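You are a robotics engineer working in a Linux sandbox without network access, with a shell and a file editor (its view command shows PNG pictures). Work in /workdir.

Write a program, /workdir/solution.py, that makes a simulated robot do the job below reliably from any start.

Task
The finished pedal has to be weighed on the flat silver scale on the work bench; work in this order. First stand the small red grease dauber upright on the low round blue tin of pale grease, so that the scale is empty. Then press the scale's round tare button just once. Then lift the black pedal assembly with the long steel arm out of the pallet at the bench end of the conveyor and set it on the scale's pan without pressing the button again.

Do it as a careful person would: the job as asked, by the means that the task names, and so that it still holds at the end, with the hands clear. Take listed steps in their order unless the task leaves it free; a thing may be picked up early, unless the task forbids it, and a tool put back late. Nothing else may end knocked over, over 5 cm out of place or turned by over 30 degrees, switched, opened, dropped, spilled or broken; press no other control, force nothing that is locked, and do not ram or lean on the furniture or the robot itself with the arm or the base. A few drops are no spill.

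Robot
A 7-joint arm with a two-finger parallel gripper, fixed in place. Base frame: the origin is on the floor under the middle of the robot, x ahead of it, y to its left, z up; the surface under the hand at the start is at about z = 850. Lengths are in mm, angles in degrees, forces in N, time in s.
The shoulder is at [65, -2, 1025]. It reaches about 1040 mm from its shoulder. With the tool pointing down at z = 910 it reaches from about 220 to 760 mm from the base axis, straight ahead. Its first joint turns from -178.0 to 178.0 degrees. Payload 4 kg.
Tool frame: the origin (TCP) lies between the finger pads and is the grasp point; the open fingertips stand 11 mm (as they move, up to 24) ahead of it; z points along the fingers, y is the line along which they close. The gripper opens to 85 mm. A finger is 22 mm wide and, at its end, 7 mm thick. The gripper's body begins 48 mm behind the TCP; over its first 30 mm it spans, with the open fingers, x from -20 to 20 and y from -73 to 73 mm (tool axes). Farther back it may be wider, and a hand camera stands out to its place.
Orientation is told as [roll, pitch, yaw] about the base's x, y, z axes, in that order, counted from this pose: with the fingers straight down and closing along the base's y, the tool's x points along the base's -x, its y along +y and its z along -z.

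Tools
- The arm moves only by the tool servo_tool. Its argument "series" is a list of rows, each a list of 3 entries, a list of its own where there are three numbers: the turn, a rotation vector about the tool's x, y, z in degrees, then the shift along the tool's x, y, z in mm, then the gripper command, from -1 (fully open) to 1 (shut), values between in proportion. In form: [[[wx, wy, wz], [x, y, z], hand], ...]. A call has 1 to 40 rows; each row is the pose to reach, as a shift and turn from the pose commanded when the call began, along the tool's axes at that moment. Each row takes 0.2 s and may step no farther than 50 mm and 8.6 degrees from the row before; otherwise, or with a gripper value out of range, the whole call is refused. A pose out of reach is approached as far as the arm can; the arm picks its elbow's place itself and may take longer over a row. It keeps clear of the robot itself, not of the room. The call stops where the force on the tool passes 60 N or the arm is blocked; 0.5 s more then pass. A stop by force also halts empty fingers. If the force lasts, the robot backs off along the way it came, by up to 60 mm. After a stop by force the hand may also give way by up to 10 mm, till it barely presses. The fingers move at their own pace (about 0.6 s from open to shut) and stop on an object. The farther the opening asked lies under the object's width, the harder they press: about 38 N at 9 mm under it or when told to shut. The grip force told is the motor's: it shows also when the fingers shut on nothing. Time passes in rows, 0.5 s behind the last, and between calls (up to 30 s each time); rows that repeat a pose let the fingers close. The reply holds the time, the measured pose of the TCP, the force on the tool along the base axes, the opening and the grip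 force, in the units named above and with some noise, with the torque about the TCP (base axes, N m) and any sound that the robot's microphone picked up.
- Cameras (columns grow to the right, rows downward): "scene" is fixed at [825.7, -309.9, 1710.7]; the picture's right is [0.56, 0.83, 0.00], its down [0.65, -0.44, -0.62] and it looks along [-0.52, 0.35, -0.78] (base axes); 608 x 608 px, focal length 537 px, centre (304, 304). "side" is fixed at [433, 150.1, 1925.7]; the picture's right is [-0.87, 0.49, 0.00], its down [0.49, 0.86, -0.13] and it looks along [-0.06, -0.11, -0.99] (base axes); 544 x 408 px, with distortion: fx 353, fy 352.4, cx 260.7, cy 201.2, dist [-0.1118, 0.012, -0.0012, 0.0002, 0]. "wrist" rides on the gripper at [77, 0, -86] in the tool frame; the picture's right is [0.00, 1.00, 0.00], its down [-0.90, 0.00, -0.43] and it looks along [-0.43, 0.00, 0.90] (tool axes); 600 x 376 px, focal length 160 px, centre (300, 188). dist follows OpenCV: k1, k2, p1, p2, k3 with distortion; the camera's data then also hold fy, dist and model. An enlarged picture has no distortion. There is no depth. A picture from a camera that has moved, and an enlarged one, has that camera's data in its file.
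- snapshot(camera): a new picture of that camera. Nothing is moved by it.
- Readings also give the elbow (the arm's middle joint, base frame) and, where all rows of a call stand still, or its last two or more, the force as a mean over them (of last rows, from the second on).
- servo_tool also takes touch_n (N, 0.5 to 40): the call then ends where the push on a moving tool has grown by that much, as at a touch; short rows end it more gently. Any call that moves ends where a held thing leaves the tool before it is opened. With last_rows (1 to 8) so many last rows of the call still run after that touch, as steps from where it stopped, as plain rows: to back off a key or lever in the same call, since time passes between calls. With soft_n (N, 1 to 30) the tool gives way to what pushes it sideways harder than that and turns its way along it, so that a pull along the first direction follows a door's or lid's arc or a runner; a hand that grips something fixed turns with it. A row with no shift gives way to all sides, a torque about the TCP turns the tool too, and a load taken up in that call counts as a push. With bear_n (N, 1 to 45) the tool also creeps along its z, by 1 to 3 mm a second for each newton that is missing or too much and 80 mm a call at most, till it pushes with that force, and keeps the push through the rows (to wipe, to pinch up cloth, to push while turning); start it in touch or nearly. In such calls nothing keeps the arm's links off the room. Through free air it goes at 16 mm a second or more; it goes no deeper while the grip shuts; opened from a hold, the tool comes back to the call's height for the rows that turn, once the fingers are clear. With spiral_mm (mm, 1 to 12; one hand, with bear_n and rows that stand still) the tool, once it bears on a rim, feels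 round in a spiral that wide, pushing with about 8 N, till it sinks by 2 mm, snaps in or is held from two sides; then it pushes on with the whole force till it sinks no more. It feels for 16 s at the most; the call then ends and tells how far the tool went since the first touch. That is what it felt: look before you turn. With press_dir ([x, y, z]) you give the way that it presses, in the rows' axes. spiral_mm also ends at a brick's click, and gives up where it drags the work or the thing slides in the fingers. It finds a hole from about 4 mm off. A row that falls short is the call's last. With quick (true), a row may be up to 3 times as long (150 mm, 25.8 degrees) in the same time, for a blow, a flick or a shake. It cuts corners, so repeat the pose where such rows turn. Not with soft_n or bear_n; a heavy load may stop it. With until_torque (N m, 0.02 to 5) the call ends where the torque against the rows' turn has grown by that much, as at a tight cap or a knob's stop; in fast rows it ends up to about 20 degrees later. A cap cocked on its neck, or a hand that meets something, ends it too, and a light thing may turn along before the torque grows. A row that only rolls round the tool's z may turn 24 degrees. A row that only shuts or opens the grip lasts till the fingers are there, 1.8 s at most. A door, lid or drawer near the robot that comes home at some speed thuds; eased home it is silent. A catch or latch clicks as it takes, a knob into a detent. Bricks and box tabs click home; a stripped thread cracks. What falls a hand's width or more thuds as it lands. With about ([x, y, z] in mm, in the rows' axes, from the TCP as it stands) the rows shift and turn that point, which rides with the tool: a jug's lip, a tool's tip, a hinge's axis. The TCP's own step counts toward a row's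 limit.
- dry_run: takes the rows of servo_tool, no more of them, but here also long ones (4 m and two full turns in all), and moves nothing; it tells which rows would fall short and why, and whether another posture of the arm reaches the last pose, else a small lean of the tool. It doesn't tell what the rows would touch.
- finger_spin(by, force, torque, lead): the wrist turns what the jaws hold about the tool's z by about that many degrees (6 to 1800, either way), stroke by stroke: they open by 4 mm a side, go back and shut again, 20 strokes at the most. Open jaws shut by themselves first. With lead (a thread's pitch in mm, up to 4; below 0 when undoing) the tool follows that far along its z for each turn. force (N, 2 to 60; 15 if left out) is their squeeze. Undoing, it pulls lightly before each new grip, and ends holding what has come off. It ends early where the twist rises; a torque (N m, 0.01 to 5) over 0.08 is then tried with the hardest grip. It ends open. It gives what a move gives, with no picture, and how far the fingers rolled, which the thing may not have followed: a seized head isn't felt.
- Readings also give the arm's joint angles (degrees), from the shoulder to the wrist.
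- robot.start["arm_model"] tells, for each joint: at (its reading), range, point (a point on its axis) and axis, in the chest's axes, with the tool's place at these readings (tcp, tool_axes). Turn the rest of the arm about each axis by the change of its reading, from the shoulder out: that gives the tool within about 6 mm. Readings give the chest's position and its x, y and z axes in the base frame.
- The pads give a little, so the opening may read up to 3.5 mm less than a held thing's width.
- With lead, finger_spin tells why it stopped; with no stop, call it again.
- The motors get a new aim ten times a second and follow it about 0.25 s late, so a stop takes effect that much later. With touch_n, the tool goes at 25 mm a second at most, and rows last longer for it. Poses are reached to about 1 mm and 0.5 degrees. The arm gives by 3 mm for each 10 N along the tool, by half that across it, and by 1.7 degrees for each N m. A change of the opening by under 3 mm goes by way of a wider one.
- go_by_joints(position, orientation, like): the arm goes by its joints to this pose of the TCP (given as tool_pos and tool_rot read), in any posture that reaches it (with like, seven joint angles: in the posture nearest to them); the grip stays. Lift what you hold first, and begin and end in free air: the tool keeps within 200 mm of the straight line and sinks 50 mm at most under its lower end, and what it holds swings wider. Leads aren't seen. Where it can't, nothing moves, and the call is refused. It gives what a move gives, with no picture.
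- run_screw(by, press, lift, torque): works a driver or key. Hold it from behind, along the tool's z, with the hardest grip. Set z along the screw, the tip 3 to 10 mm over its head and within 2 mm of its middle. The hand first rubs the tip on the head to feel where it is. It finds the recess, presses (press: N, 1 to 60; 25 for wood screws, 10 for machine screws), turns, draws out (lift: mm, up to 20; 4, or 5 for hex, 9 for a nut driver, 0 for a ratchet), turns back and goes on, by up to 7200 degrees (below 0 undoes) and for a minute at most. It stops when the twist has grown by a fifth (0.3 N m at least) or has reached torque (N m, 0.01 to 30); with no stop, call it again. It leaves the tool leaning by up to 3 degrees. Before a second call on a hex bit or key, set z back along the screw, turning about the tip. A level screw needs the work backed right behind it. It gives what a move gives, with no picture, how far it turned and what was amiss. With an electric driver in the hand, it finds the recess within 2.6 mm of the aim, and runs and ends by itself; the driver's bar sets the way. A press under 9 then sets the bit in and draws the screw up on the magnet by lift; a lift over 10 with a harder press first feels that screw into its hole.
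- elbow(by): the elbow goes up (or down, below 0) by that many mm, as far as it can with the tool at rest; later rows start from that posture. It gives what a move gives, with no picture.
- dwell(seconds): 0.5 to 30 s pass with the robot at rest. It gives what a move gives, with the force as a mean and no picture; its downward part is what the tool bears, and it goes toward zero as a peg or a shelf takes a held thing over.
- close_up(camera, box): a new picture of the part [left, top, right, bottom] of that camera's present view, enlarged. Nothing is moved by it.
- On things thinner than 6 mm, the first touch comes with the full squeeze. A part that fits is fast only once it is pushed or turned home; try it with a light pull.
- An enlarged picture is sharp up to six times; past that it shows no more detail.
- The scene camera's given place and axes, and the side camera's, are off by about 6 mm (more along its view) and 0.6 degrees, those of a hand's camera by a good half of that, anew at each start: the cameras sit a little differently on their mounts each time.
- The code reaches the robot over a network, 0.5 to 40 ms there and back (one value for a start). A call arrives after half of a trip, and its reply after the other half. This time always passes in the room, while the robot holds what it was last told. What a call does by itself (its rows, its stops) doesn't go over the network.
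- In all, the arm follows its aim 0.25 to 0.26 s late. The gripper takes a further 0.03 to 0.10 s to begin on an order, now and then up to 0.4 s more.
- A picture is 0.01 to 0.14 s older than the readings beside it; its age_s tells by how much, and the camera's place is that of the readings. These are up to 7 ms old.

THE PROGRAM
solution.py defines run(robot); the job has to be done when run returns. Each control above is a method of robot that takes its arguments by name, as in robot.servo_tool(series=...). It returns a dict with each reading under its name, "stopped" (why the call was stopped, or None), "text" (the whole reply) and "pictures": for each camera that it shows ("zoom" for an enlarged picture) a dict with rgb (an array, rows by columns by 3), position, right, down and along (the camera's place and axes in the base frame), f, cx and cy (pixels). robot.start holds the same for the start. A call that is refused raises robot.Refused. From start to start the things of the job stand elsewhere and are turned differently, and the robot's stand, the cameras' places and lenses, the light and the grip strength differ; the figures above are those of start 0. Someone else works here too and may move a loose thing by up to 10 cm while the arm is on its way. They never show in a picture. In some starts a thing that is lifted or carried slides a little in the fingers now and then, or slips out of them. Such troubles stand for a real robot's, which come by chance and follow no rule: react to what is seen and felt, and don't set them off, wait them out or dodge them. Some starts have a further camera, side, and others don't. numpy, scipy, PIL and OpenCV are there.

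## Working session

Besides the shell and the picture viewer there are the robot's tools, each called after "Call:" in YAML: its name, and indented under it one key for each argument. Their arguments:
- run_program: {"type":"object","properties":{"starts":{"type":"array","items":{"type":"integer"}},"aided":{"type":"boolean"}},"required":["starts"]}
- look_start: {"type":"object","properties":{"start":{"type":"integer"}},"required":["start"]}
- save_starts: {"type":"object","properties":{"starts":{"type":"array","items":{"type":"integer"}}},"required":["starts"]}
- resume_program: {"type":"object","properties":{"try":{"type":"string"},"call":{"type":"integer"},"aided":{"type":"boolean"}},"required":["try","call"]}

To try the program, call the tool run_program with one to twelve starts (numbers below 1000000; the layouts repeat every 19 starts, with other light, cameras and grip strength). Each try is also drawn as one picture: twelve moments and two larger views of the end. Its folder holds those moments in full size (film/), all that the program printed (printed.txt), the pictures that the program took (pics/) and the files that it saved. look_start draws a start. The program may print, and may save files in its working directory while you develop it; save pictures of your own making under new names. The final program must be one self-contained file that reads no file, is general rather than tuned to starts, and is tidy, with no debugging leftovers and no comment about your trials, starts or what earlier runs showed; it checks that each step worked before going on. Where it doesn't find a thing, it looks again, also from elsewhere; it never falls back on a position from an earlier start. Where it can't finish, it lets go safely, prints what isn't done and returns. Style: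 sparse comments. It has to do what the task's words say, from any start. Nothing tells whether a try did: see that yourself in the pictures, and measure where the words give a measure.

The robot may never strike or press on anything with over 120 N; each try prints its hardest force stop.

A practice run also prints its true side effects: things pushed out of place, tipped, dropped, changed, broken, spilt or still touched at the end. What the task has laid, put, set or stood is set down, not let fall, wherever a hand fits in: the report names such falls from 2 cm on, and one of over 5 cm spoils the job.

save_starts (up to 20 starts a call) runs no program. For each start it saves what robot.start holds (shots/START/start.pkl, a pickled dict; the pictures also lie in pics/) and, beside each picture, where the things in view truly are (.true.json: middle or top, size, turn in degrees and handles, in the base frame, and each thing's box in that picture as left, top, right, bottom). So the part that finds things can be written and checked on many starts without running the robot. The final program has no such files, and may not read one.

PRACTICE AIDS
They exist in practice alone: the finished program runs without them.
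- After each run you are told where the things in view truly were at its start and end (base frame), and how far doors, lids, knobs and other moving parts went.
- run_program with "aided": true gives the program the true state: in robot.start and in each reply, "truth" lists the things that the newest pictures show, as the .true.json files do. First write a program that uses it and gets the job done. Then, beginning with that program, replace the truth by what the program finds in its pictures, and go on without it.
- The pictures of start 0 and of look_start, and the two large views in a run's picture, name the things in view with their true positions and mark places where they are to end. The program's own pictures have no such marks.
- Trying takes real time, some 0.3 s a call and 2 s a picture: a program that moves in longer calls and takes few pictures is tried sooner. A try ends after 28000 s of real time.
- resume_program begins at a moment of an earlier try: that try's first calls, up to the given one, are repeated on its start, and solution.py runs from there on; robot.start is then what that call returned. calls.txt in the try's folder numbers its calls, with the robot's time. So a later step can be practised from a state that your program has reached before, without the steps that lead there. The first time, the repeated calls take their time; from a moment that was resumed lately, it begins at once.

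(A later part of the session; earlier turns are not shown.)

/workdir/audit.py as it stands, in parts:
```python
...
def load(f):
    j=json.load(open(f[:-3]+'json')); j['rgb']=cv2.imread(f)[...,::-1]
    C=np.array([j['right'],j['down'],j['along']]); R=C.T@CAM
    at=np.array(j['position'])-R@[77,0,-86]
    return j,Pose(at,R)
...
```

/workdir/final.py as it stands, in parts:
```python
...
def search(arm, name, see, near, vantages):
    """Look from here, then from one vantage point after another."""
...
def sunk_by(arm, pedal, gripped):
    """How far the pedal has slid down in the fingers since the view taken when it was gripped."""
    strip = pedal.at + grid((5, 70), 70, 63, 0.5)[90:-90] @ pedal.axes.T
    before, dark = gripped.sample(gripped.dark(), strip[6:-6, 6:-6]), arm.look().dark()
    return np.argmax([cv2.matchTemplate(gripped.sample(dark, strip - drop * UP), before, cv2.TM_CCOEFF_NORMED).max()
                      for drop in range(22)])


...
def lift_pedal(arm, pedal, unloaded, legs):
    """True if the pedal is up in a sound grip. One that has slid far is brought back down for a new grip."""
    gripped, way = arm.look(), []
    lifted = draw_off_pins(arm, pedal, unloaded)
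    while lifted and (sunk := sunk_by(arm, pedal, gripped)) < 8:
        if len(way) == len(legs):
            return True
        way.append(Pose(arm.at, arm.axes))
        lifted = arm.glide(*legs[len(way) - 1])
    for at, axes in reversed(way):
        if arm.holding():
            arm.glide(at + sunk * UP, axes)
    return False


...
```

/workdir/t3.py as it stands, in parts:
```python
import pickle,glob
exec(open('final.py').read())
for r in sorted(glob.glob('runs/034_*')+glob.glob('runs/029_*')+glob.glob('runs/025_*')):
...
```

View /workdir/v/disp.png

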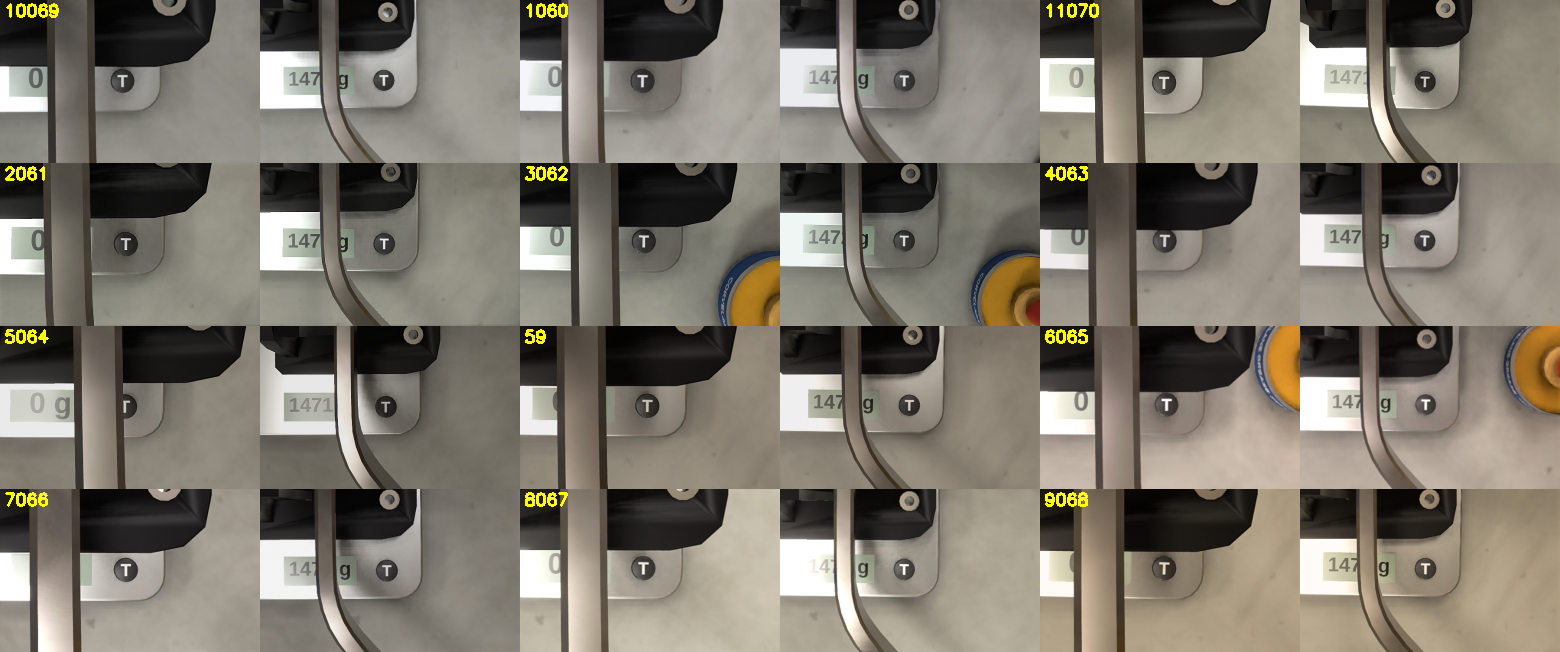

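Call:
run_program:
  starts: [100,101,102,103,104,105,106,107,108,109,110,111]

```text
start 100: the program ran to its end; ended at 103 s after 85 calls; force stops 0; side effects: none; picture: runs/055_start100/film.png
truly, at the start (base frame, mm): grease dauber middle [449.0, 460.0, 903.0], turned 21.0 degrees; grease tin middle [321.0, 285.0, 862.0], turned 141.0 degrees; parts scale tare button middle [445.0, 593.0, 869.0], slid to -0.0 (shut 0.0, open 2.0); pedal assembly middle [625.0, -198.0, 955.0], turned 180.0 degrees; parts scale pan top [500.0, 489.0, 868.0], turned 180.0 degrees; parts bin middle [130.0, 440.0, 885.0], turned 180.0 degrees; cap screw middle [165.0, 441.0, 859.0], turned -12.0 degrees; cap screw middle [119.0, 421.0, 859.0], turned 98.0 degrees; cap screw middle [132.0, 464.0, 859.0], turned 112.0 degrees; cap screw middle [143.0, 479.0, 859.0], turned -70.0 degrees; line direction switch middle [-25.0, 450.0, 947.0], turned to -40.0 degrees (shut -40.0, open 40.0); cap screw middle [148.0, 503.0, 859.0], turned -82.0 degrees; cap screw middle [96.0, 483.0, 859.0], turned 4.0 degrees; far belt button middle [-25.0, 535.0, 943.0], slid to -0.0 (shut 0.0, open 4.0); ram switch middle [-120.0, 450.0, 947.0], turned to -40.0 degrees (shut -40.0, open 40.0)
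truly, at the end (base frame, mm): grease dauber middle [322.0, 283.0, 909.0], turned 30.0 degrees; grease tin middle [321.0, 285.0, 862.0], turned 141.0 degrees; parts scale tare button middle [445.0, 593.0, 869.0], slid to -0.0 (shut 0.0, open 2.0); pedal assembly middle [500.0, 468.0, 926.0], turned -180.0 degrees; parts scale pan top [500.0, 489.0, 868.0], turned 180.0 degrees; pedal arm middle [447.0, 600.0, 963.0], turned to -0.0 degrees (shut 0.0, open 13.0); parts scale middle [500.0, 507.0, 859.0], turned 180.0 degrees; parts bin middle [130.0, 440.0, 885.0], turned 180.0 degrees; cap screw middle [132.0, 464.0, 859.0], turned 112.0 degrees
truly, parts that move: parts scale tare button slides from 0 (shut) to 2 (open) mm: -0 at the start, -0 to 1.4 on the way, -0 at the end; line direction switch turns from -40 (shut) to 40 (open) degrees: -40 at the start, -40 to -40 on the way, -40 at the end; far belt button slides from 0 (shut) to 4 (open) mm: -0 at the start, -0 to -0 on the way, -0 at the end; ram switch turns from -40 (shut) to 40 (open) degrees: -40 at the start, -40 to -40 on the way, -40 at the end; pedal arm turns from 0 (shut) to 13 (open) degrees: -0 at the start, -0 to -0 on the way, -0 at the end

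start 101: the program ran to its end; ended at 96 s after 75 calls; force stops 0; side effects: none; picture: runs/055_start101/film.png
truly, at the start (base frame, mm): grease dauber middle [560.0, 490.0, 903.0], turned -26.0 degrees; grease tin middle [321.0, 481.0, 862.0], turned -88.0 degrees; parts scale tare button middle [520.0, 516.0, 869.0], slid to -0.0 (shut 0.0, open 2.0); pedal assembly middle [575.0, -148.0, 955.0], turned 180.0 degrees; parts scale pan top [575.0, 412.0, 868.0], turned 180.0 degrees; parts bin middle [80.0, 490.0, 885.0], turned 180.0 degrees; line direction switch middle [-75.0, 500.0, 947.0], turned to -40.0 degrees (shut -40.0, open 40.0); cap screw middle [69.0, 471.0, 859.0], turned 98.0 degrees; cap screw middle [115.0, 491.0, 859.0], turned -12.0 degrees; cap screw middle [82.0, 514.0, 859.0], turned 112.0 degrees; cap screw middle [93.0, 529.0, 859.0], turned -70.0 degrees; cap screw middle [46.0, 533.0, 859.0], turned 4.0 degrees; cap screw middle [98.0, 553.0, 859.0], turned -82.0 degrees; far belt button middle [-75.0, 585.0, 943.0], slid to -0.0 (shut 0.0, open 4.0); line start button middle [-75.0, 675.0, 943.0], slid to -0.0 (shut 0.0, open 4.0); parts bin middle [80.0, 690.0, 885.0], turned 180.0 degrees
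truly, at the end (base frame, mm): grease dauber middle [320.0, 480.0, 909.0], turned -10.0 degrees; grease tin middle [321.0, 481.0, 862.0], turned -88.0 degrees; parts scale tare button middle [520.0, 516.0, 869.0], slid to -0.0 (shut 0.0, open 2.0); pedal assembly middle [574.0, 390.0, 926.0], turned -179.0 degrees; parts scale pan top [575.0, 412.0, 868.0], turned 180.0 degrees; pedal arm middle [519.0, 522.0, 963.0], turned to -0.0 degrees (shut 0.0, open 13.0); parts scale middle [575.0, 430.0, 859.0], turned 180.0 degrees; black block middle [507.0, 47.0, 918.0], turned 180.0 degrees
truly, parts that move: parts scale tare button slides from 0 (shut) to 2 (open) mm: -0 at the start, -0 to 1.4 on the way, -0 at the end; line direction switch turns from -40 (shut) to 40 (open) degrees: -40 at the start, -40 to -40 on the way, -40 at the end; far belt button slides from 0 (shut) to 4 (open) mm: -0 at the start, -0 to -0 on the way, -0 at the end; line start button slides from 0 (shut) to 4 (open) mm: -0 at the start, -0 to -0 on the way, -0 at the end; pedal arm turns from 0 (shut) to 13 (open) degrees: -0 at the start, -0 to -0 on the way, -0 at the end

start 102: the program ran to its end; ended at 104 s after 83 calls; force stops 0; side effects: none; picture: runs/055_start102/film.png
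truly, at the start (base frame, mm): grease dauber middle [414.0, 588.0, 903.0], turned 113.0 degrees; grease tin middle [201.0, 360.0, 862.0], turned -91.0 degrees; parts scale tare button middle [395.0, 626.0, 869.0], slid to -0.0 (shut 0.0, open 2.0); pedal assembly middle [575.0, -148.0, 955.0], turned 180.0 degrees; parts scale pan top [450.0, 522.0, 868.0], turned 180.0 degrees; pedal arm middle [522.0, -16.0, 992.0], turned to -0.0 degrees (shut 0.0, open 13.0); black block middle [507.0, 47.0, 918.0], turned 180.0 degrees; fixture pallet middle [585.0, -50.0, 921.0], turned 180.0 degrees
truly, at the end (base frame, mm): grease dauber middle [200.0, 361.0, 909.0], turned 122.0 degrees; grease tin middle [201.0, 360.0, 862.0], turned -91.0 degrees; parts scale tare button middle [395.0, 626.0, 869.0], slid to -0.0 (shut 0.0, open 2.0); pedal assembly middle [450.0, 500.0, 926.0], turned -179.0 degrees; parts scale pan top [450.0, 522.0, 868.0], turned 180.0 degrees; pedal arm middle [394.0, 630.0, 963.0], turned to -0.0 degrees (shut 0.0, open 13.0); parts scale middle [450.0, 540.0, 859.0], turned 180.0 degrees; cap screw middle [98.0, 553.0, 859.0], turned -82.0 degrees; cap screw middle [93.0, 529.0, 859.0], turned -70.0 degrees; pivot bush middle [116.0, 678.0, 864.0], turned 139.0 degrees; parts bin middle [80.0, 490.0, 885.0], turned 180.0 degrees; cap screw middle [82.0, 514.0, 859.0], turned 112.0 degrees
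truly, parts that move: parts scale tare button slides from 0 (shut) to 2 (open) mm: -0 at the start, -0 to 1.4 on the way, -0 at the end; pedal arm turns from 0 (shut) to 13 (open) degrees: -0 at the start, -0 to -0 on the way, -0 at the end; line direction switch turns from -40 (shut) to 40 (open) degrees: -40 at the start, -40 to -40 on the way, -40 at the end; far belt button slides from 0 (shut) to 4 (open) mm: -0 at the start, -0 to -0 on the way, -0 at the end

start 103: the program ran to its end; ended at 97 s after 79 calls; force stops 0; side effects: none; picture: runs/055_start103/film.png
truly, at the start (base frame, mm): grease dauber middle [408.0, 311.0, 903.0], turned 150.0 degrees; grease tin middle [231.0, 446.0, 862.0], turned -19.0 degrees; parts scale tare button middle [395.0, 456.0, 869.0], slid to -0.0 (shut 0.0, open 2.0); pedal assembly middle [575.0, -148.0, 955.0], turned 180.0 degrees; parts scale pan top [450.0, 352.0, 868.0], turned 180.0 degrees; parts scale middle [450.0, 370.0, 859.0], turned 180.0 degrees; black block middle [507.0, 47.0, 918.0], turned 180.0 degrees; pedal arm middle [522.0, -16.0, 992.0], turned to -0.0 degrees (shut 0.0, open 13.0)
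truly, at the end (base frame, mm): grease dauber middle [231.0, 446.0, 909.0], turned 176.0 degrees; grease tin middle [231.0, 446.0, 862.0], turned -19.0 degrees; parts scale tare button middle [395.0, 456.0, 869.0], slid to -0.0 (shut 0.0, open 2.0); pedal assembly middle [449.0, 332.0, 926.0], turned 179.0 degrees; parts scale pan top [450.0, 352.0, 868.0], turned 180.0 degrees; pedal arm middle [398.0, 465.0, 963.0], turned to -0.0 degrees (shut 0.0, open 13.0); parts scale middle [450.0, 370.0, 859.0], turned 180.0 degrees; black block middle [507.0, 47.0, 918.0], turned 180.0 degrees; cap screw middle [115.0, 491.0, 859.0], turned -12.0 degrees; parts bin middle [80.0, 490.0, 885.0], turned 180.0 degrees
truly, parts that move: parts scale tare button slides from 0 (shut) to 2 (open) mm: -0 at the start, -0 to 1.5 on the way, -0 at the end; pedal arm turns from 0 (shut) to 13 (open) degrees: -0 at the start, -0 to -0 on the way, -0 at the end

start 104: the program ran to its end; ended at 98 s after 74 calls; force stops 0; side effects: none; picture: runs/055_start104/film.png
truly, at the start (base frame, mm): grease dauber middle [443.0, 435.0, 903.0], turned 17.0 degrees; grease tin middle [235.0, 675.0, 862.0], turned -144.0 degrees; parts scale tare button middle [395.0, 577.0, 869.0], slid to -0.0 (shut 0.0, open 2.0); pedal assembly middle [575.0, -148.0, 955.0], turned 180.0 degrees; parts scale pan top [450.0, 473.0, 868.0], turned 180.0 degrees; parts bin middle [80.0, 490.0, 885.0], turned 180.0 degrees; line direction switch middle [-75.0, 500.0, 947.0], turned to -40.0 degrees (shut -40.0, open 40.0); cap screw middle [69.0, 471.0, 859.0], turned 98.0 degrees; cap screw middle [115.0, 491.0, 859.0], turned -12.0 degrees; cap screw middle [82.0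, 514.0, 859.0], turned 112.0 degrees; cap screw middle [93.0, 529.0, 859.0], turned -70.0 degrees; cap screw middle [46.0, 533.0, 859.0], turned 4.0 degrees; cap screw middle [98.0, 553.0, 859.0], turned -82.0 degrees; far belt button middle [-75.0, 585.0, 943.0], slid to -0.0 (shut 0.0, open 4.0); ram switch middle [-170.0, 500.0, 947.0], turned to -40.0 degrees (shut -40.0, open 40.0); near belt button middle [-170.0, 585.0, 943.0], slid to -0.0 (shut 0.0, open 4.0)
truly, at the end (base frame, mm): grease dauber middle [236.0, 677.0, 909.0], turned 43.0 degrees; grease tin middle [235.0, 675.0, 862.0], turned -144.0 degrees; parts scale tare button middle [395.0, 577.0, 869.0], slid to -0.0 (shut 0.0, open 2.0); pedal assembly middle [450.0, 451.0, 926.0], turned -180.0 degrees; parts scale pan top [450.0, 473.0, 868.0], turned 180.0 degrees; pedal arm middle [396.0, 583.0, 963.0], turned to -0.0 degrees (shut 0.0, open 13.0); parts scale middle [450.0, 491.0, 859.0], turned 180.0 degrees; cap screw middle [98.0, 553.0, 859.0], turned -82.0 degrees; cap screw middle [93.0, 529.0, 859.0], turned -70.0 degrees; parts bin middle [80.0, 490.0, 885.0], turned 180.0 degrees; cap screw middle [82.0, 514.0, 859.0], turned 112.0 degrees
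truly, parts that move: parts scale tare button slides from 0 (shut) to 2 (open) mm: -0 at the start, -0 to 1.4 on the way, -0 at the end; line direction switch turns from -40 (shut) to 40 (open) degrees: -40 at the start, -40 to -40 on the way, -40 at the end; far belt button slides from 0 (shut) to 4 (open) mm: -0 at the start, -0 to -0 on the way, -0 at the end; ram switch turns from -40 (shut) to 40 (open) degrees: -40 at the start, -40 to -40 on the way, -40 at the end; near belt button slides from 0 (shut) to 4 (open) mm: -0 at the start, -0 to -0 on the way, -0 at the end; pedal arm turns from 0 (shut) to 13 (open) degrees: -0 at the start, -0 to -0 on the way, -0 at the end

start 105: the program ran to its end; ended at 101 s after 75 calls; force stops 0; side effects: none; picture: runs/055_start105/film.png
truly, at the start (base frame, mm): grease dauber middle [573.0, 475.0, 903.0], turned -116.0 degrees; grease tin middle [223.0, 485.0, 862.0], turned 101.0 degrees; parts scale tare button middle [563.0, 516.0, 869.0], slid to -0.0 (shut 0.0, open 2.0); pedal assembly middle [575.0, -148.0, 955.0], turned 180.0 degrees; parts scale pan top [618.0, 412.0, 868.0], turned 180.0 degrees; pedal arm middle [522.0, -16.0, 992.0], turned to -0.0 degrees (shut 0.0, open 13.0); black block middle [507.0, 47.0, 918.0], turned 180.0 degrees; fixture pallet middle [585.0, -50.0, 921.0], turned 180.0 degrees
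truly, at the end (base frame, mm): grease dauber middle [220.0, 488.0, 909.0], turned -92.0 degrees; grease tin middle [223.0, 485.0, 862.0], turned 101.0 degrees; parts scale tare button middle [563.0, 516.0, 869.0], slid to -0.0 (shut 0.0, open 2.0); pedal assembly middle [596.0, 385.0, 926.0], turned -179.0 degrees; parts scale pan top [618.0, 412.0, 868.0], turned 180.0 degrees; pedal arm middle [541.0, 516.0, 963.0], turned to -0.0 degrees (shut 0.0, open 13.0); parts scale middle [618.0, 430.0, 859.0], turned 180.0 degrees; black block middle [507.0, 47.0, 918.0], turned 180.0 degrees
truly, parts that move: parts scale tare button slides from 0 (shut) to 2 (open) mm: -0 at the start, -0 to 1.5 on the way, -0 at the end; pedal arm turns from 0 (shut) to 13 (open) degrees: -0 at the start, -0 to -0 on the way, -0 at the end; line direction switch turns from -40 (shut) to 40 (open) degrees: -40 at the start, -40 to -40 on the way, -40 at the end

start 106: the program ran to its end; ended at 98 s after 74 calls; force stops 0; side effects: none; picture: runs/055_start106/film.png
truly, at the start (base frame, mm): grease dauber middle [540.0, 428.0, 903.0], turned -152.0 degrees; grease tin middle [290.0, 371.0, 862.0], turned -169.0 degrees; parts scale tare button middle [499.0, 566.0, 869.0], slid to -0.0 (shut 0.0, open 2.0); pedal assembly middle [575.0, -98.0, 955.0], turned 180.0 degrees; parts scale pan top [554.0, 462.0, 868.0], turned 180.0 degrees; pedal arm middle [522.0, 34.0, 992.0], turned to -0.0 degrees (shut 0.0, open 13.0); black block middle [507.0, 97.0, 918.0], turned 180.0 degrees; fixture pallet middle [585.0, 0.0, 921.0], turned 180.0 degrees
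truly, at the end (base frame, mm): grease dauber middle [290.0, 370.0, 909.0], turned -135.0 degrees; grease tin middle [290.0, 371.0, 862.0], turned -169.0 degrees; parts scale tare button middle [499.0, 566.0, 869.0], slid to -0.0 (shut 0.0, open 2.0); pedal assembly middle [553.0, 442.0, 926.0], turned -179.0 degrees; parts scale pan top [554.0, 462.0, 868.0], turned 180.0 degrees; pedal arm middle [497.0, 572.0, 963.0], turned to -0.0 degrees (shut 0.0, open 13.0); parts scale middle [554.0, 480.0, 859.0], turned 180.0 degrees; black block middle [507.0, 97.0, 918.0], turned 180.0 degrees
truly, parts that move: parts scale tare button slides from 0 (shut) to 2 (open) mm: -0 at the start, -0 to 1.5 on the way, -0 at the end; pedal arm turns from 0 (shut) to 13 (open) degrees: -0 at the start, -0 to -0 on the way, -0 at the end; line direction switch turns from -40 (shut) to 40 (open) degrees: -40 at the start, -40 to -40 on the way, -40 at the end

start 107: the program ran to its end; ended at 97 s after 74 calls; force stops 0; side effects: none; picture: runs/055_start107/film.png
truly, at the start (base frame, mm): grease dauber middle [627.0, 471.0, 903.0], turned 44.0 degrees; grease tin middle [187.0, 327.0, 862.0], turned -16.0 degrees; parts scale tare button middle [552.0, 516.0, 869.0], slid to -0.0 (shut 0.0, open 2.0); pedal assembly middle [625.0, -148.0, 955.0], turned 180.0 degrees; parts scale pan top [607.0, 412.0, 868.0], turned 180.0 degrees; parts bin middle [130.0, 490.0, 885.0], turned 180.0 degrees; cap screw middle [165.0, 491.0, 859.0], turned -12.0 degrees; cap screw middle [119.0, 471.0, 859.0], turned 98.0 degrees; line direction switch middle [-25.0, 500.0, 947.0], turned to -40.0 degrees (shut -40.0, open 40.0); cap screw middle [132.0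, 514.0, 859.0], turned 112.0 degrees; cap screw middle [143.0, 529.0, 859.0], turned -70.0 degrees; cap screw middle [148.0, 553.0, 859.0], turned -82.0 degrees
truly, at the end (base frame, mm): grease dauber middle [186.0, 325.0, 909.0], turned 73.0 degrees; grease tin middle [187.0, 327.0, 862.0], turned -16.0 degrees; parts scale tare button middle [552.0, 516.0, 869.0], slid to -0.0 (shut 0.0, open 2.0); pedal assembly middle [596.0, 387.0, 926.0], turned -179.0 degrees; parts scale pan top [607.0, 412.0, 868.0], turned 180.0 degrees; pedal arm middle [542.0, 518.0, 963.0], turned to -0.0 degrees (shut 0.0, open 13.0); parts scale middle [607.0, 430.0, 859.0], turned 180.0 degrees; black block middle [557.0, 47.0, 918.0], turned 180.0 degrees
truly, parts that move: parts scale tare button slides from 0 (shut) to 2 (open) mm: -0 at the start, -0 to 1.4 on the way, -0 at the end; line direction switch turns from -40 (shut) to 40 (open) degrees: -40 at the start, -40 to -40 on the way, -40 at the end; far belt button slides from 0 (shut) to 4 (open) mm: -0 at the start, -0 to -0 on the way, -0 at the end; ram switch turns from -40 (shut) to 40 (open) degrees: -40 at the start, -40 to -40 on the way, -40 at the end; near belt button slides from 0 (shut) to 4 (open) mm: -0 at the start, -0 to -0 on the way, -0 at the end; line start button slides from 0 (shut) to 4 (open) mm: -0 at the start, -0 to -0 on the way, -0 at the end; pedal arm turns from 0 (shut) to 13 (open) degrees: -0 at the start, -0 to -0 on the way, -0 at the end

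start 108: the program ran to its end; ended at 99 s after 85 calls; force stops 0; side effects: none; picture: runs/055_start108/film.png
truly, at the start (base frame, mm): grease dauber middle [398.0, 438.0, 903.0], turned -35.0 degrees; grease tin middle [225.0, 331.0, 862.0], turned -172.0 degrees; parts scale tare button middle [364.0, 516.0, 869.0], slid to -0.0 (shut 0.0, open 2.0); pedal assembly middle [575.0, -148.0, 955.0], turned 180.0 degrees; parts scale pan top [419.0, 412.0, 868.0], turned 180.0 degrees; parts bin middle [80.0, 490.0, 885.0], turned 180.0 degrees; cap screw middle [115.0, 491.0, 859.0], turned -12.0 degrees; cap screw middle [69.0, 471.0, 859.0], turned 98.0 degrees; cap screw middle [82.0, 514.0, 859.0], turned 112.0 degrees; cap screw middle [93.0, 529.0, 859.0], turned -70.0 degrees; line direction switch middle [-75.0, 500.0, 947.0], turned to -40.0 degrees (shut -40.0, open 40.0); cap screw middle [98.0, 553.0, 859.0], turned -82.0 degrees; parts scale middle [419.0, 430.0, 859.0], turned 180.0 degrees; cap screw middle [46.0, 533.0, 859.0], turned 4.0 degrees; far belt button middle [-75.0, 585.0, 943.0], slid to -0.0 (shut 0.0, open 4.0)
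truly, at the end (base frame, mm): grease dauber middle [224.0, 328.0, 909.0], turned -12.0 degrees; grease tin middle [225.0, 331.0, 862.0], turned -172.0 degrees; parts scale tare button middle [364.0, 516.0, 869.0], slid to -0.0 (shut 0.0, open 2.0); pedal assembly middle [422.0, 391.0, 926.0], turned -179.0 degrees; parts scale pan top [419.0, 412.0, 868.0], turned 180.0 degrees; pedal arm middle [367.0, 522.0, 963.0], turned to -0.0 degrees (shut 0.0, open 13.0); parts scale middle [419.0, 430.0, 859.0], turned 180.0 degrees; parts bin middle [80.0, 490.0, 885.0], turned 180.0 degrees; cap screw middle [93.0, 529.0, 859.0], turned -70.0 degrees; cap screw middle [98.0, 553.0, 859.0], turned -82.0 degrees; cap screw middle [82.0, 514.0, 859.0], turned 112.0 degrees; cap screw middle [69.0, 471.0, 859.0], turned 98.0 degrees; black block middle [507.0, 47.0, 918.0], turned 180.0 degrees
truly, parts that move: parts scale tare button slides from 0 (shut) to 2 (open) mm: -0 at the start, -0 to 1.5 on the way, -0 at the end; line direction switch turns from -40 (shut) to 40 (open) degrees: -40 at the start, -40 to -40 on the way, -40 at the end; far belt button slides from 0 (shut) to 4 (open) mm: -0 at the start, -0 to -0 on the way, -0 at the end; pedal arm turns from 0 (shut) to 13 (open) degrees: -0 at the start, -0 to -0 on the way, -0 at the end

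start 109: the program ran to its end; ended at 168 s after 127 calls; force stops 0; side effects: none; picture: runs/055_start109/film.png
truly, at the start (base frame, mm): grease dauber middle [354.0, 619.0, 903.0], turned -42.0 degrees; grease tin middle [171.0, 470.0, 862.0], turned 72.0 degrees; pedal assembly middle [525.0, -98.0, 955.0], turned 180.0 degrees; parts scale pan top [400.0, 613.0, 868.0], turned 180.0 degrees; parts bin middle [30.0, 540.0, 885.0], turned 180.0 degrees; cap screw middle [19.0, 521.0, 859.0], turned 98.0 degrees; cap screw middle [65.0, 541.0, 859.0], turned -12.0 degrees; line direction switch middle [-125.0, 550.0, 947.0], turned to -40.0 degrees (shut -40.0, open 40.0); cap screw middle [32.0, 564.0, 859.0], turned 112.0 degrees; cap screw middle [43.0, 579.0, 859.0], turned -70.0 degrees; cap screw middle [48.0, 603.0, 859.0], turned -82.0 degrees; cap screw middle [-4.0, 583.0, 859.0], turned 4.0 degrees; far belt button middle [-125.0, 635.0, 943.0], slid to -0.0 (shut 0.0, open 4.0); ram switch middle [-220.0, 550.0, 947.0], turned to -40.0 degrees (shut -40.0, open 40.0)
truly, at the end (base frame, mm): grease dauber middle [169.0, 471.0, 909.0], turned -25.0 degrees; grease tin middle [171.0, 470.0, 862.0], turned 72.0 degrees; parts scale tare button middle [345.0, 717.0, 869.0], slid to -0.0 (shut 0.0, open 2.0); pedal assembly middle [385.0, 578.0, 926.0], turned -178.0 degrees; parts scale pan top [400.0, 613.0, 868.0], turned 180.0 degrees; pedal arm middle [328.0, 709.0, 963.0], turned to -0.0 degrees (shut 0.0, open 13.0); parts scale middle [400.0, 631.0, 859.0], turned 180.0 degrees; parts bin middle [30.0, 540.0, 885.0], turned 180.0 degrees; cap screw middle [32.0, 564.0, 859.0], turned 112.0 degrees; parts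 bin middle [30.0, 740.0, 885.0], turned 180.0 degrees; pivot bush middle [42.0, 772.0, 863.0], turned -140.0 degrees; cap screw middle [19.0, 521.0, 859.0], turned 98.0 degrees; pivot bush middle [11.0, 726.0, 864.0], turned -56.0 degrees
truly, parts that move: line direction switch turns from -40 (shut) to 40 (open) degrees: -40 at the start, -40 to -40 on the way, -40 at the end; far belt button slides from 0 (shut) to 4 (open) mm: -0 at the start, -0 to -0 on the way, -0 at the end; ram switch turns from -40 (shut) to 40 (open) degrees: -40 at the start, -40 to -40 on the way, -40 at the end; parts scale tare button slides from 0 (shut) to 2 (open) mm: -0 at the start, -0 to 2 on the way, -0 at the end; pedal arm turns from 0 (shut) to 13 (open) degrees: -0 at the start, -0 to -0 on the way, -0 at the end

start 110: the program ran to its end; ended at 167 s after 128 calls; force stops 0; side effects: none; picture: runs/055_start110/film.png
truly, at the start (base frame, mm): grease dauber middle [496.0, 574.0, 903.0], turned 34.0 degrees; grease tin middle [292.0, 715.0, 862.0], turned 17.0 degrees; parts scale tare button middle [445.0, 619.0, 869.0], slid to -0.0 (shut 0.0, open 2.0); pedal assembly middle [625.0, -148.0, 955.0], turned 180.0 degrees; parts scale pan top [500.0, 515.0, 868.0], turned 180.0 degrees; pedal arm middle [572.0, -16.0, 992.0], turned to -0.0 degrees (shut 0.0, open 13.0); black block middle [557.0, 47.0, 918.0], turned 180.0 degrees; fixture pallet middle [635.0, -50.0, 921.0], turned 180.0 degrees
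truly, at the end (base frame, mm): grease dauber middle [292.0, 716.0, 909.0], turned 57.0 degrees; grease tin middle [292.0, 715.0, 862.0], turned 17.0 degrees; parts scale tare button middle [445.0, 619.0, 869.0], slid to -0.0 (shut 0.0, open 2.0); pedal assembly middle [499.0, 492.0, 926.0], turned -179.0 degrees; parts scale pan top [500.0, 515.0, 868.0], turned 180.0 degrees; pedal arm middle [444.0, 623.0, 963.0], turned to -0.0 degrees (shut 0.0, open 13.0); parts scale middle [500.0, 533.0, 859.0], turned 180.0 degrees; cap screw middle [148.0, 553.0, 859.0], turned -82.0 degrees; cap screw middle [143.0, 529.0, 859.0], turned -70.0 degrees; pivot bush middle [166.0, 678.0, 864.0], turned 139.0 degrees; parts bin middle [130.0, 490.0, 885.0], turned 180.0 degrees; cap screw middle [132.0, 514.0, 859.0], turned 112.0 degrees
truly, parts that move: parts scale tare button slides from 0 (shut) to 2 (open) mm: -0 at the start, -0 to 1.4 on the way, -0 at the end; pedal arm turns from 0 (shut) to 13 (open) degrees: -0 at the start, -0 to -0 on the way, -0 at the end; line direction switch turns from -40 (shut) to 40 (open) degrees: -40 at the start, -40 to -40 on the way, -40 at the end

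start 111: the program ran to its end; ended at 107 s after 86 calls; force stops 0; side effects: none; picture: runs/055_start111/film.png
truly, at the start (base frame, mm): grease dauber middle [467.0, 493.0, 903.0], turned -152.0 degrees; grease tin middle [288.0, 451.0, 862.0], turned -148.0 degrees; parts scale tare button middle [395.0, 619.0, 869.0], slid to -0.0 (shut 0.0, open 2.0); pedal assembly middle [575.0, -148.0, 955.0], turned 180.0 degrees; parts scale pan top [450.0, 515.0, 868.0], turned 180.0 degrees; pedal arm middle [522.0, -16.0, 992.0], turned to -0.0 degrees (shut 0.0, open 13.0); black block middle [507.0, 47.0, 918.0], turned 180.0 degrees; fixture pallet middle [585.0, -50.0, 921.0], turned 180.0 degrees
truly, at the end (base frame, mm): grease dauber middle [289.0, 453.0, 909.0], turned -134.0 degrees; grease tin middle [288.0, 451.0, 862.0], turned -148.0 degrees; parts scale tare button middle [395.0, 619.0, 869.0], slid to -0.0 (shut 0.0, open 2.0); pedal assembly middle [451.0, 494.0, 926.0], turned -178.0 degrees; parts scale pan top [450.0, 515.0, 868.0], turned 180.0 degrees; pedal arm middle [395.0, 624.0, 963.0], turned to -0.0 degrees (shut 0.0, open 13.0); parts scale middle [450.0, 533.0, 859.0], turned 180.0 degrees; cap screw middle [115.0, 491.0, 859.0], turned -12.0 degrees; cap screw middle [98.0, 553.0, 859.0], turned -82.0 degrees; cap screw middle [93.0, 529.0, 859.0], turned -70.0 degrees; pivot bush middle [116.0, 678.0, 864.0], turned 139.0 degrees; parts bin middle [80.0, 490.0, 885.0], turned 180.0 degrees; cap screw middle [82.0, 514.0, 859.0], turned 112.0 degrees
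truly, parts that move: parts scale tare button slides from 0 (shut) to 2 (open) mm: -0 at the start, -0 to 1.5 on the way, -0 at the end; pedal arm turns from 0 (shut) to 13 (open) degrees: -0 at the start, -0 to -0 on the way, -0 at the end
```

```bash
cd /workdir && python audit.py 055; python - <<'E'
import glob,re
out=[]
for d in sorted(sum([glob.glob(f'runs/{r}_*') for r in ('049','050','054','055')],[])):
    s=''.join(dict(servo_tool='s',go_by_joints='J',snapshot='p',close_up='z')[l.split()[3]] for l in open(d+'/calls.txt'))
    head=s[:re.search('zsssssJps',s).end()]
    out.append((d[14:],len(re.findall('zssss(?=s[pJ])',head[24:]))))
print(out)
E
```

```text
055_start100 dauber grips 1 pedal grips 1 | 1@1008 1@1066 1@1140 14@1066b ''
055_start101 dauber grips 1 pedal grips 1 | 1@1008 1@1067 1@1140 1@1066b ''
055_start102 dauber grips 1 pedal grips 1 | 1@1013 1@1059 1@1140 0@1065b ''
055_start103 dauber grips 1 pedal grips 1 | 0@1012 1@1060 1@1140 0@1064b 0@1064b ''
055_start104 dauber grips 1 pedal grips 1 | 0@1008 0@1060 0@1139 1@1065b ''
055_start105 dauber grips 1 pedal grips 1 | 1@1008 1@1064 1@1140 7@1066b ''
055_start106 dauber grips 1 pedal grips 1 | 0@1008 0@1060 0@1140 0@1065b ''
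055_start107 dauber grips 1 pedal grips 1 | 0@1008 0@1060 0@1140 0@1067b ''
055_start108 dauber grips 1 pedal grips 1 | 0@1008 7@1064 7@1140 7@1065b ''
055_start109 dauber grips 1 pedal grips 3 | 15@1007 21@1110 21@1116 | 1@1012 1@1060 21@1185 21@1117 | 1@1009 1@1061 1@1141 4@1068b ''
055_start110 dauber grips 1 pedal grips 3 | 16@1011 21@1109 21@1117 | 21@1014 21@1108 21@1117 | 1@1007 1@1066 7@1139 8@1065b ''
055_start111 dauber grips 1 pedal grips 1 | 1@1008 1@1060 1@1140 14@1067b ''
[('41', 1), ('42', 1), ('43', 1), ('44', 1), ('45', 1), ('46', 1), ('47', 1), ('48', 1), ('49', 1), ('50', 1), ('51', 1), ('52', 1), ('53', 1), ('54', 1), ('55', 1), ('56', 1), ('57', 1), ('58', 1), ('10069', 1), ('1060', 1), ('11070', 1), ('2061', 1), ('3062', 1), ('4063', 1), ('5064', 1), ('59', 1), ('6065', 1), ('7066', 1), ('8067', 1), ('9068', 1), ('100', 1), ('101', 1), ('102', 1), ('103', 1), ('104', 1), ('105', 1), ('106', 1), ('107', 1), ('108', 1), ('109', 1), ('110', 1), ('111', 1)]
```

```bash
cd /workdir && cat > strip.py <<'E'
import glob,json,cv2,numpy as np,sys
d=sys.argv[1]; ims=[]
for f in sorted(glob.glob(d+'/pics/*_wrist.png'))[1:]:
    j=json.load(open(f[:-3]+'json')); p=j['position']
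    if p[1]>150: continue
    im=cv2.imread(f)[40:300,170:430].copy(); cv2.putText(im,'%s z%d'%(f.split('/')[-1][:3],p[2]-110),(5,20),0,0.6,(0,255,255),2); ims.append(im)
while len(ims)%6: ims.append(ims[0]*0)
cv2.imwrite(sys.argv[2],np.vstack([np.hstack(ims[i:i+6]) for i in range(0,len(ims),6)]))
E
python strip.py runs/055_start109 v/s109.png; python strip.py runs/055_start110 v/s110.png; for s in 109 110; do echo == $s; awk '$1>38{printf "%s:%s:%s ", $1,$2,substr($4,1,2)}' runs/055_start$s/calls.txt; echo; done
```

```text
== 109
39:33.3:se 40:33.3:sn 41:34.2:cl 42:35.8:se 43:35.8:sn 44:36.4:cl 45:38.1:se 46:39.4:se 47:43.2:se 48:44.7:se 49:47.1:se 50:52.1:go 51:52.2:sn 52:54.1:se 53:54.1:sn 54:56.5:se 55:59.1:se 56:61.4:se 57:62.8:se 58:64.5:se 59:66.7:se 60:69.0:se 61:69.1:sn 62:71.1:se 63:72.5:se 64:73.8:se 65:75.2:se 66:76.5:se 67:76.5:sn 68:78.7:se 69:80.5:se 70:82.2:se 71:83.5:se 72:83.6:sn 73:85.1:se 74:85.1:sn 75:87.3:se 76:89.9:se 77:92.4:se 78:93.8:se 79:95.5:se 80:97.7:se 81:100.0:se 82:100.2:sn 83:102.1:se 84:103.5:se 85:104.8:se 86:106.2:se 87:107.5:se 88:107.6:sn 89:109.6:se 90:109.7:sn 91:111.6:se 92:113.0:se 93:114.7:se 94:116.5:se 95:116.5:sn 96:118.2:se 97:118.2:sn 98:120.2:se 99:122.8:se 100:125.3:se 101:126.7:se 102:128.2:se 103:130.4:se 104:132.7:se 105:132.9:sn 106:134.8:se 107:136.2:se 108:137.5:se 109:138.9:se 110:138.9:sn 111:141.2:se 112:141.2:sn 113:143.7:se 114:143.7:sn 115:149.1:se 116:153.1:se 117:153.1:sn 118:153.2:cl 119:155.6:se 120:159.7:se 121:161.1:se 122:163.9:se 123:165.6:se 124:167.2:se 125:167.2:sn 126:168.1:sn 127:168.2:cl 
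== 110
39:32.8:cl 40:35.0:se 41:35.0:sn 42:35.7:cl 43:37.0:se 44:37.0:sn 45:38.0:cl 46:39.8:se 47:41.1:se 48:44.7:se 49:46.3:se 50:48.6:se 51:53.0:go 52:53.1:sn 53:54.9:se 54:55.0:sn 55:57.2:se 56:59.8:se 57:62.3:se 58:63.4:se 59:65.0:se 60:67.1:se 61:69.4:se 62:69.5:sn 63:71.5:se 64:72.8:se 65:74.1:se 66:75.5:se 67:76.8:se 68:78.1:se 69:78.1:sn 70:80.6:se 71:81.9:se 72:83.6:se 73:85.2:se 74:85.2:sn 75:86.5:se 76:86.5:sn 77:88.7:se 78:91.1:se 79:93.4:se 80:94.9:se 81:96.6:se 82:98.8:se 83:101.1:se 84:101.2:sn 85:103.1:se 86:104.5:se 87:105.8:se 88:107.1:se 89:108.5:se 90:108.5:sn 91:110.0:se 92:111.3:se 93:113.1:se 94:114.4:se 95:114.4:sn 96:116.0:se 97:116.0:sn 98:118.3:se 99:120.8:se 100:123.3:se 101:124.8:se 102:126.4:se 103:128.5:se 104:130.8:se 105:130.9:sn 106:132.9:se 107:134.2:se 108:135.6:se 109:136.9:se 110:138.2:se 111:138.2:sn 112:141.2:se 113:141.2:sn 114:143.7:se 115:143.7:sn 116:149.3:se 117:153.2:se 118:153.2:sn 119:153.2:cl 120:155.6:se 121:159.4:se 122:160.9:se 123:163.2:se 124:165.0:se 125:166.5:se 126:166.5:sn 127:167.0:sn 128:167.1:cl 
```

View /workdir/v/s109.png

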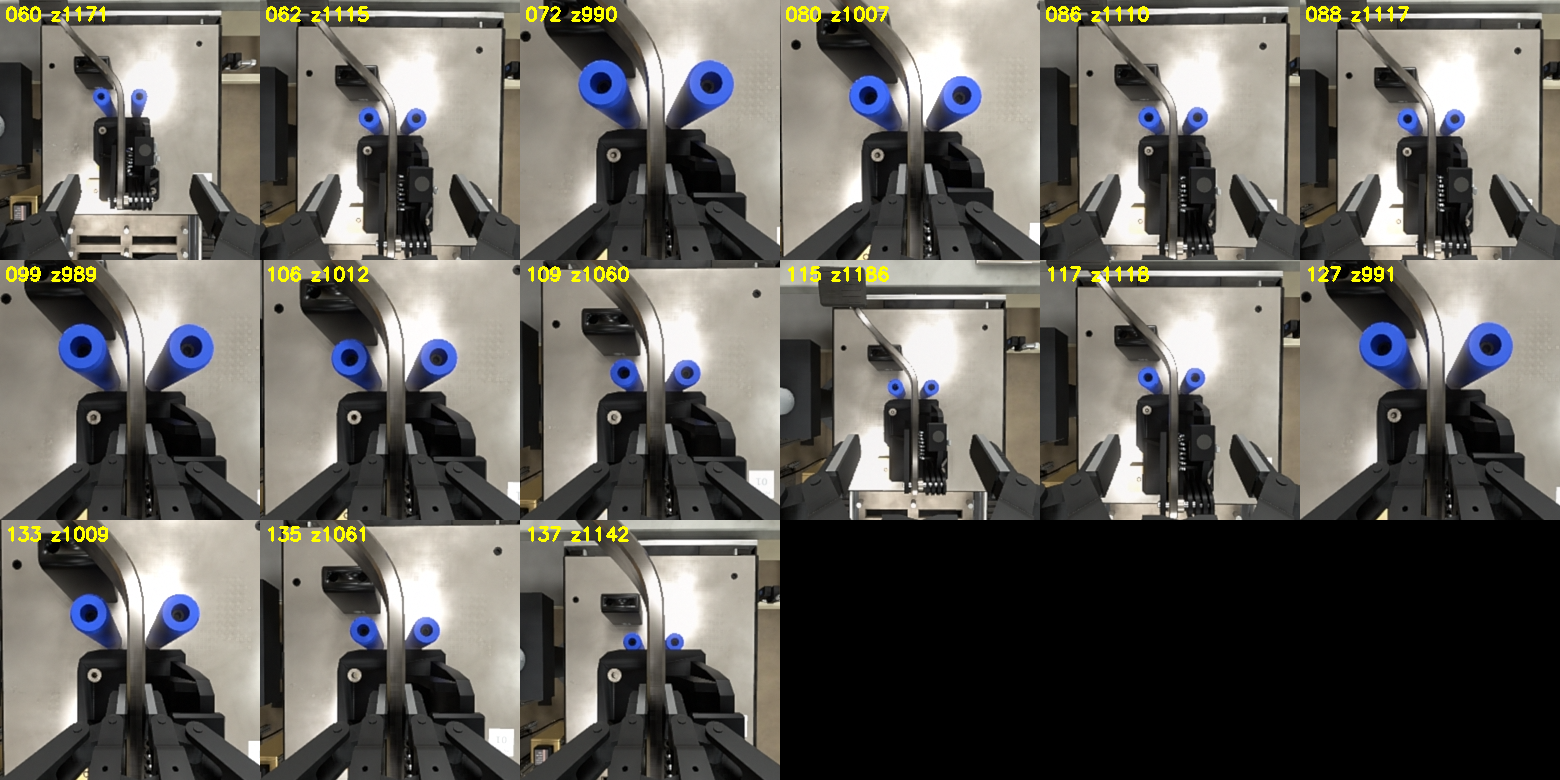

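View /workdir/v/s110.png

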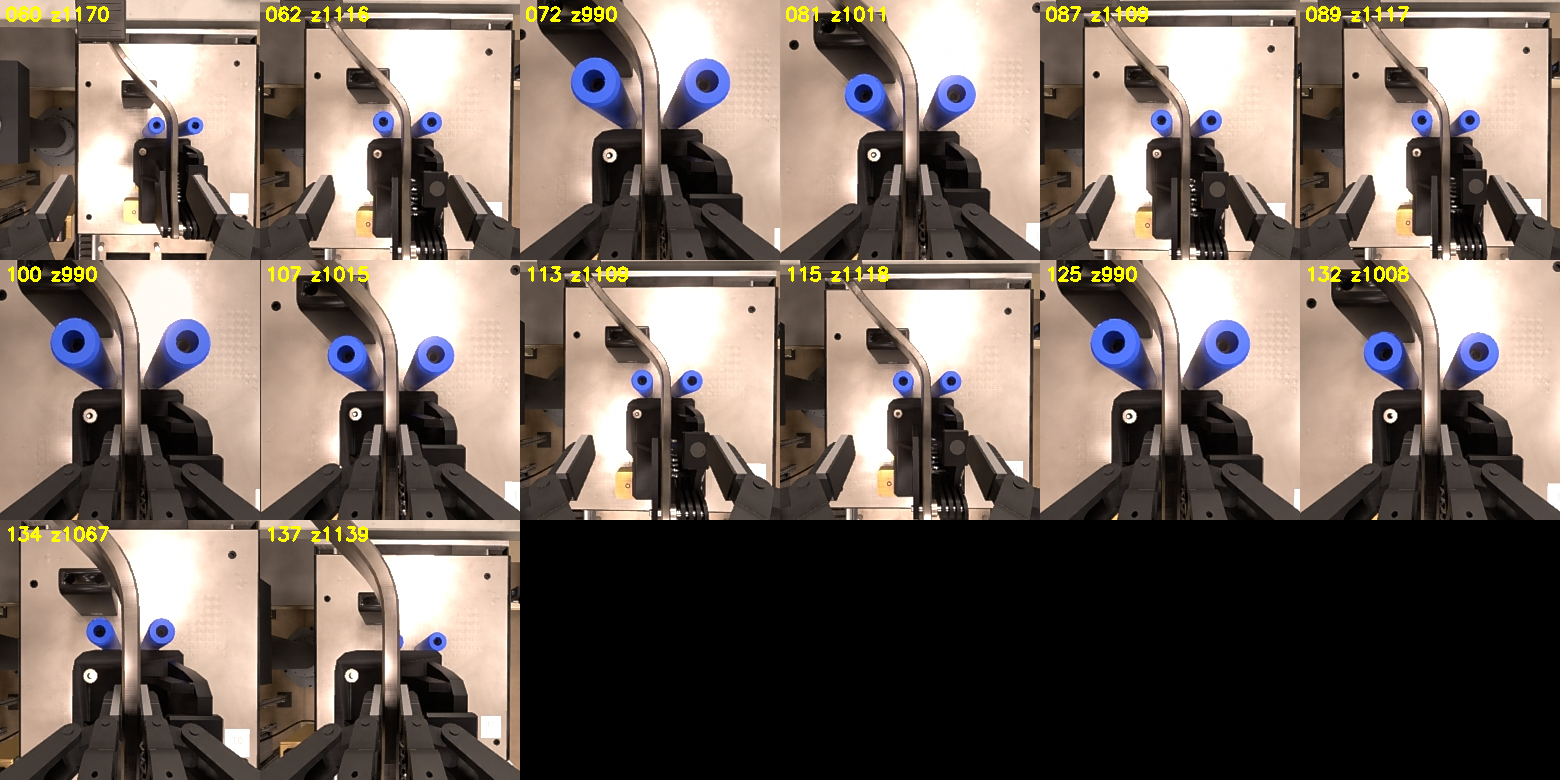

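```bash
cd /workdir && cp final.py final_v4.py && python - <<'E'
s=open('final.py').read()
for a,b in [("sunk_by(arm, pedal, gripped)) < 8:","sunk_by(arm, pedal, gripped)) < 5:"),("One that has slid far is brought back","One that has slid is brought back")]:
    assert s.count(a)==1,a
    s=s.replace(a,b)
open('final.py','w').write(s)
E
cat final.py harness.py > solution.py; diff final.py final_v4.py
```

```text
740c740
<     """True if the pedal is up in a sound grip. One that has slid is brought back down for a new grip."""
---
>     """True if the pedal is up in a sound grip. One that has slid far is brought back down for a new grip."""
743c743
<     while lifted and (sunk := sunk_by(arm, pedal, gripped)) < 5:
---
>     while lifted and (sunk := sunk_by(arm, pedal, gripped)) < 8:
```

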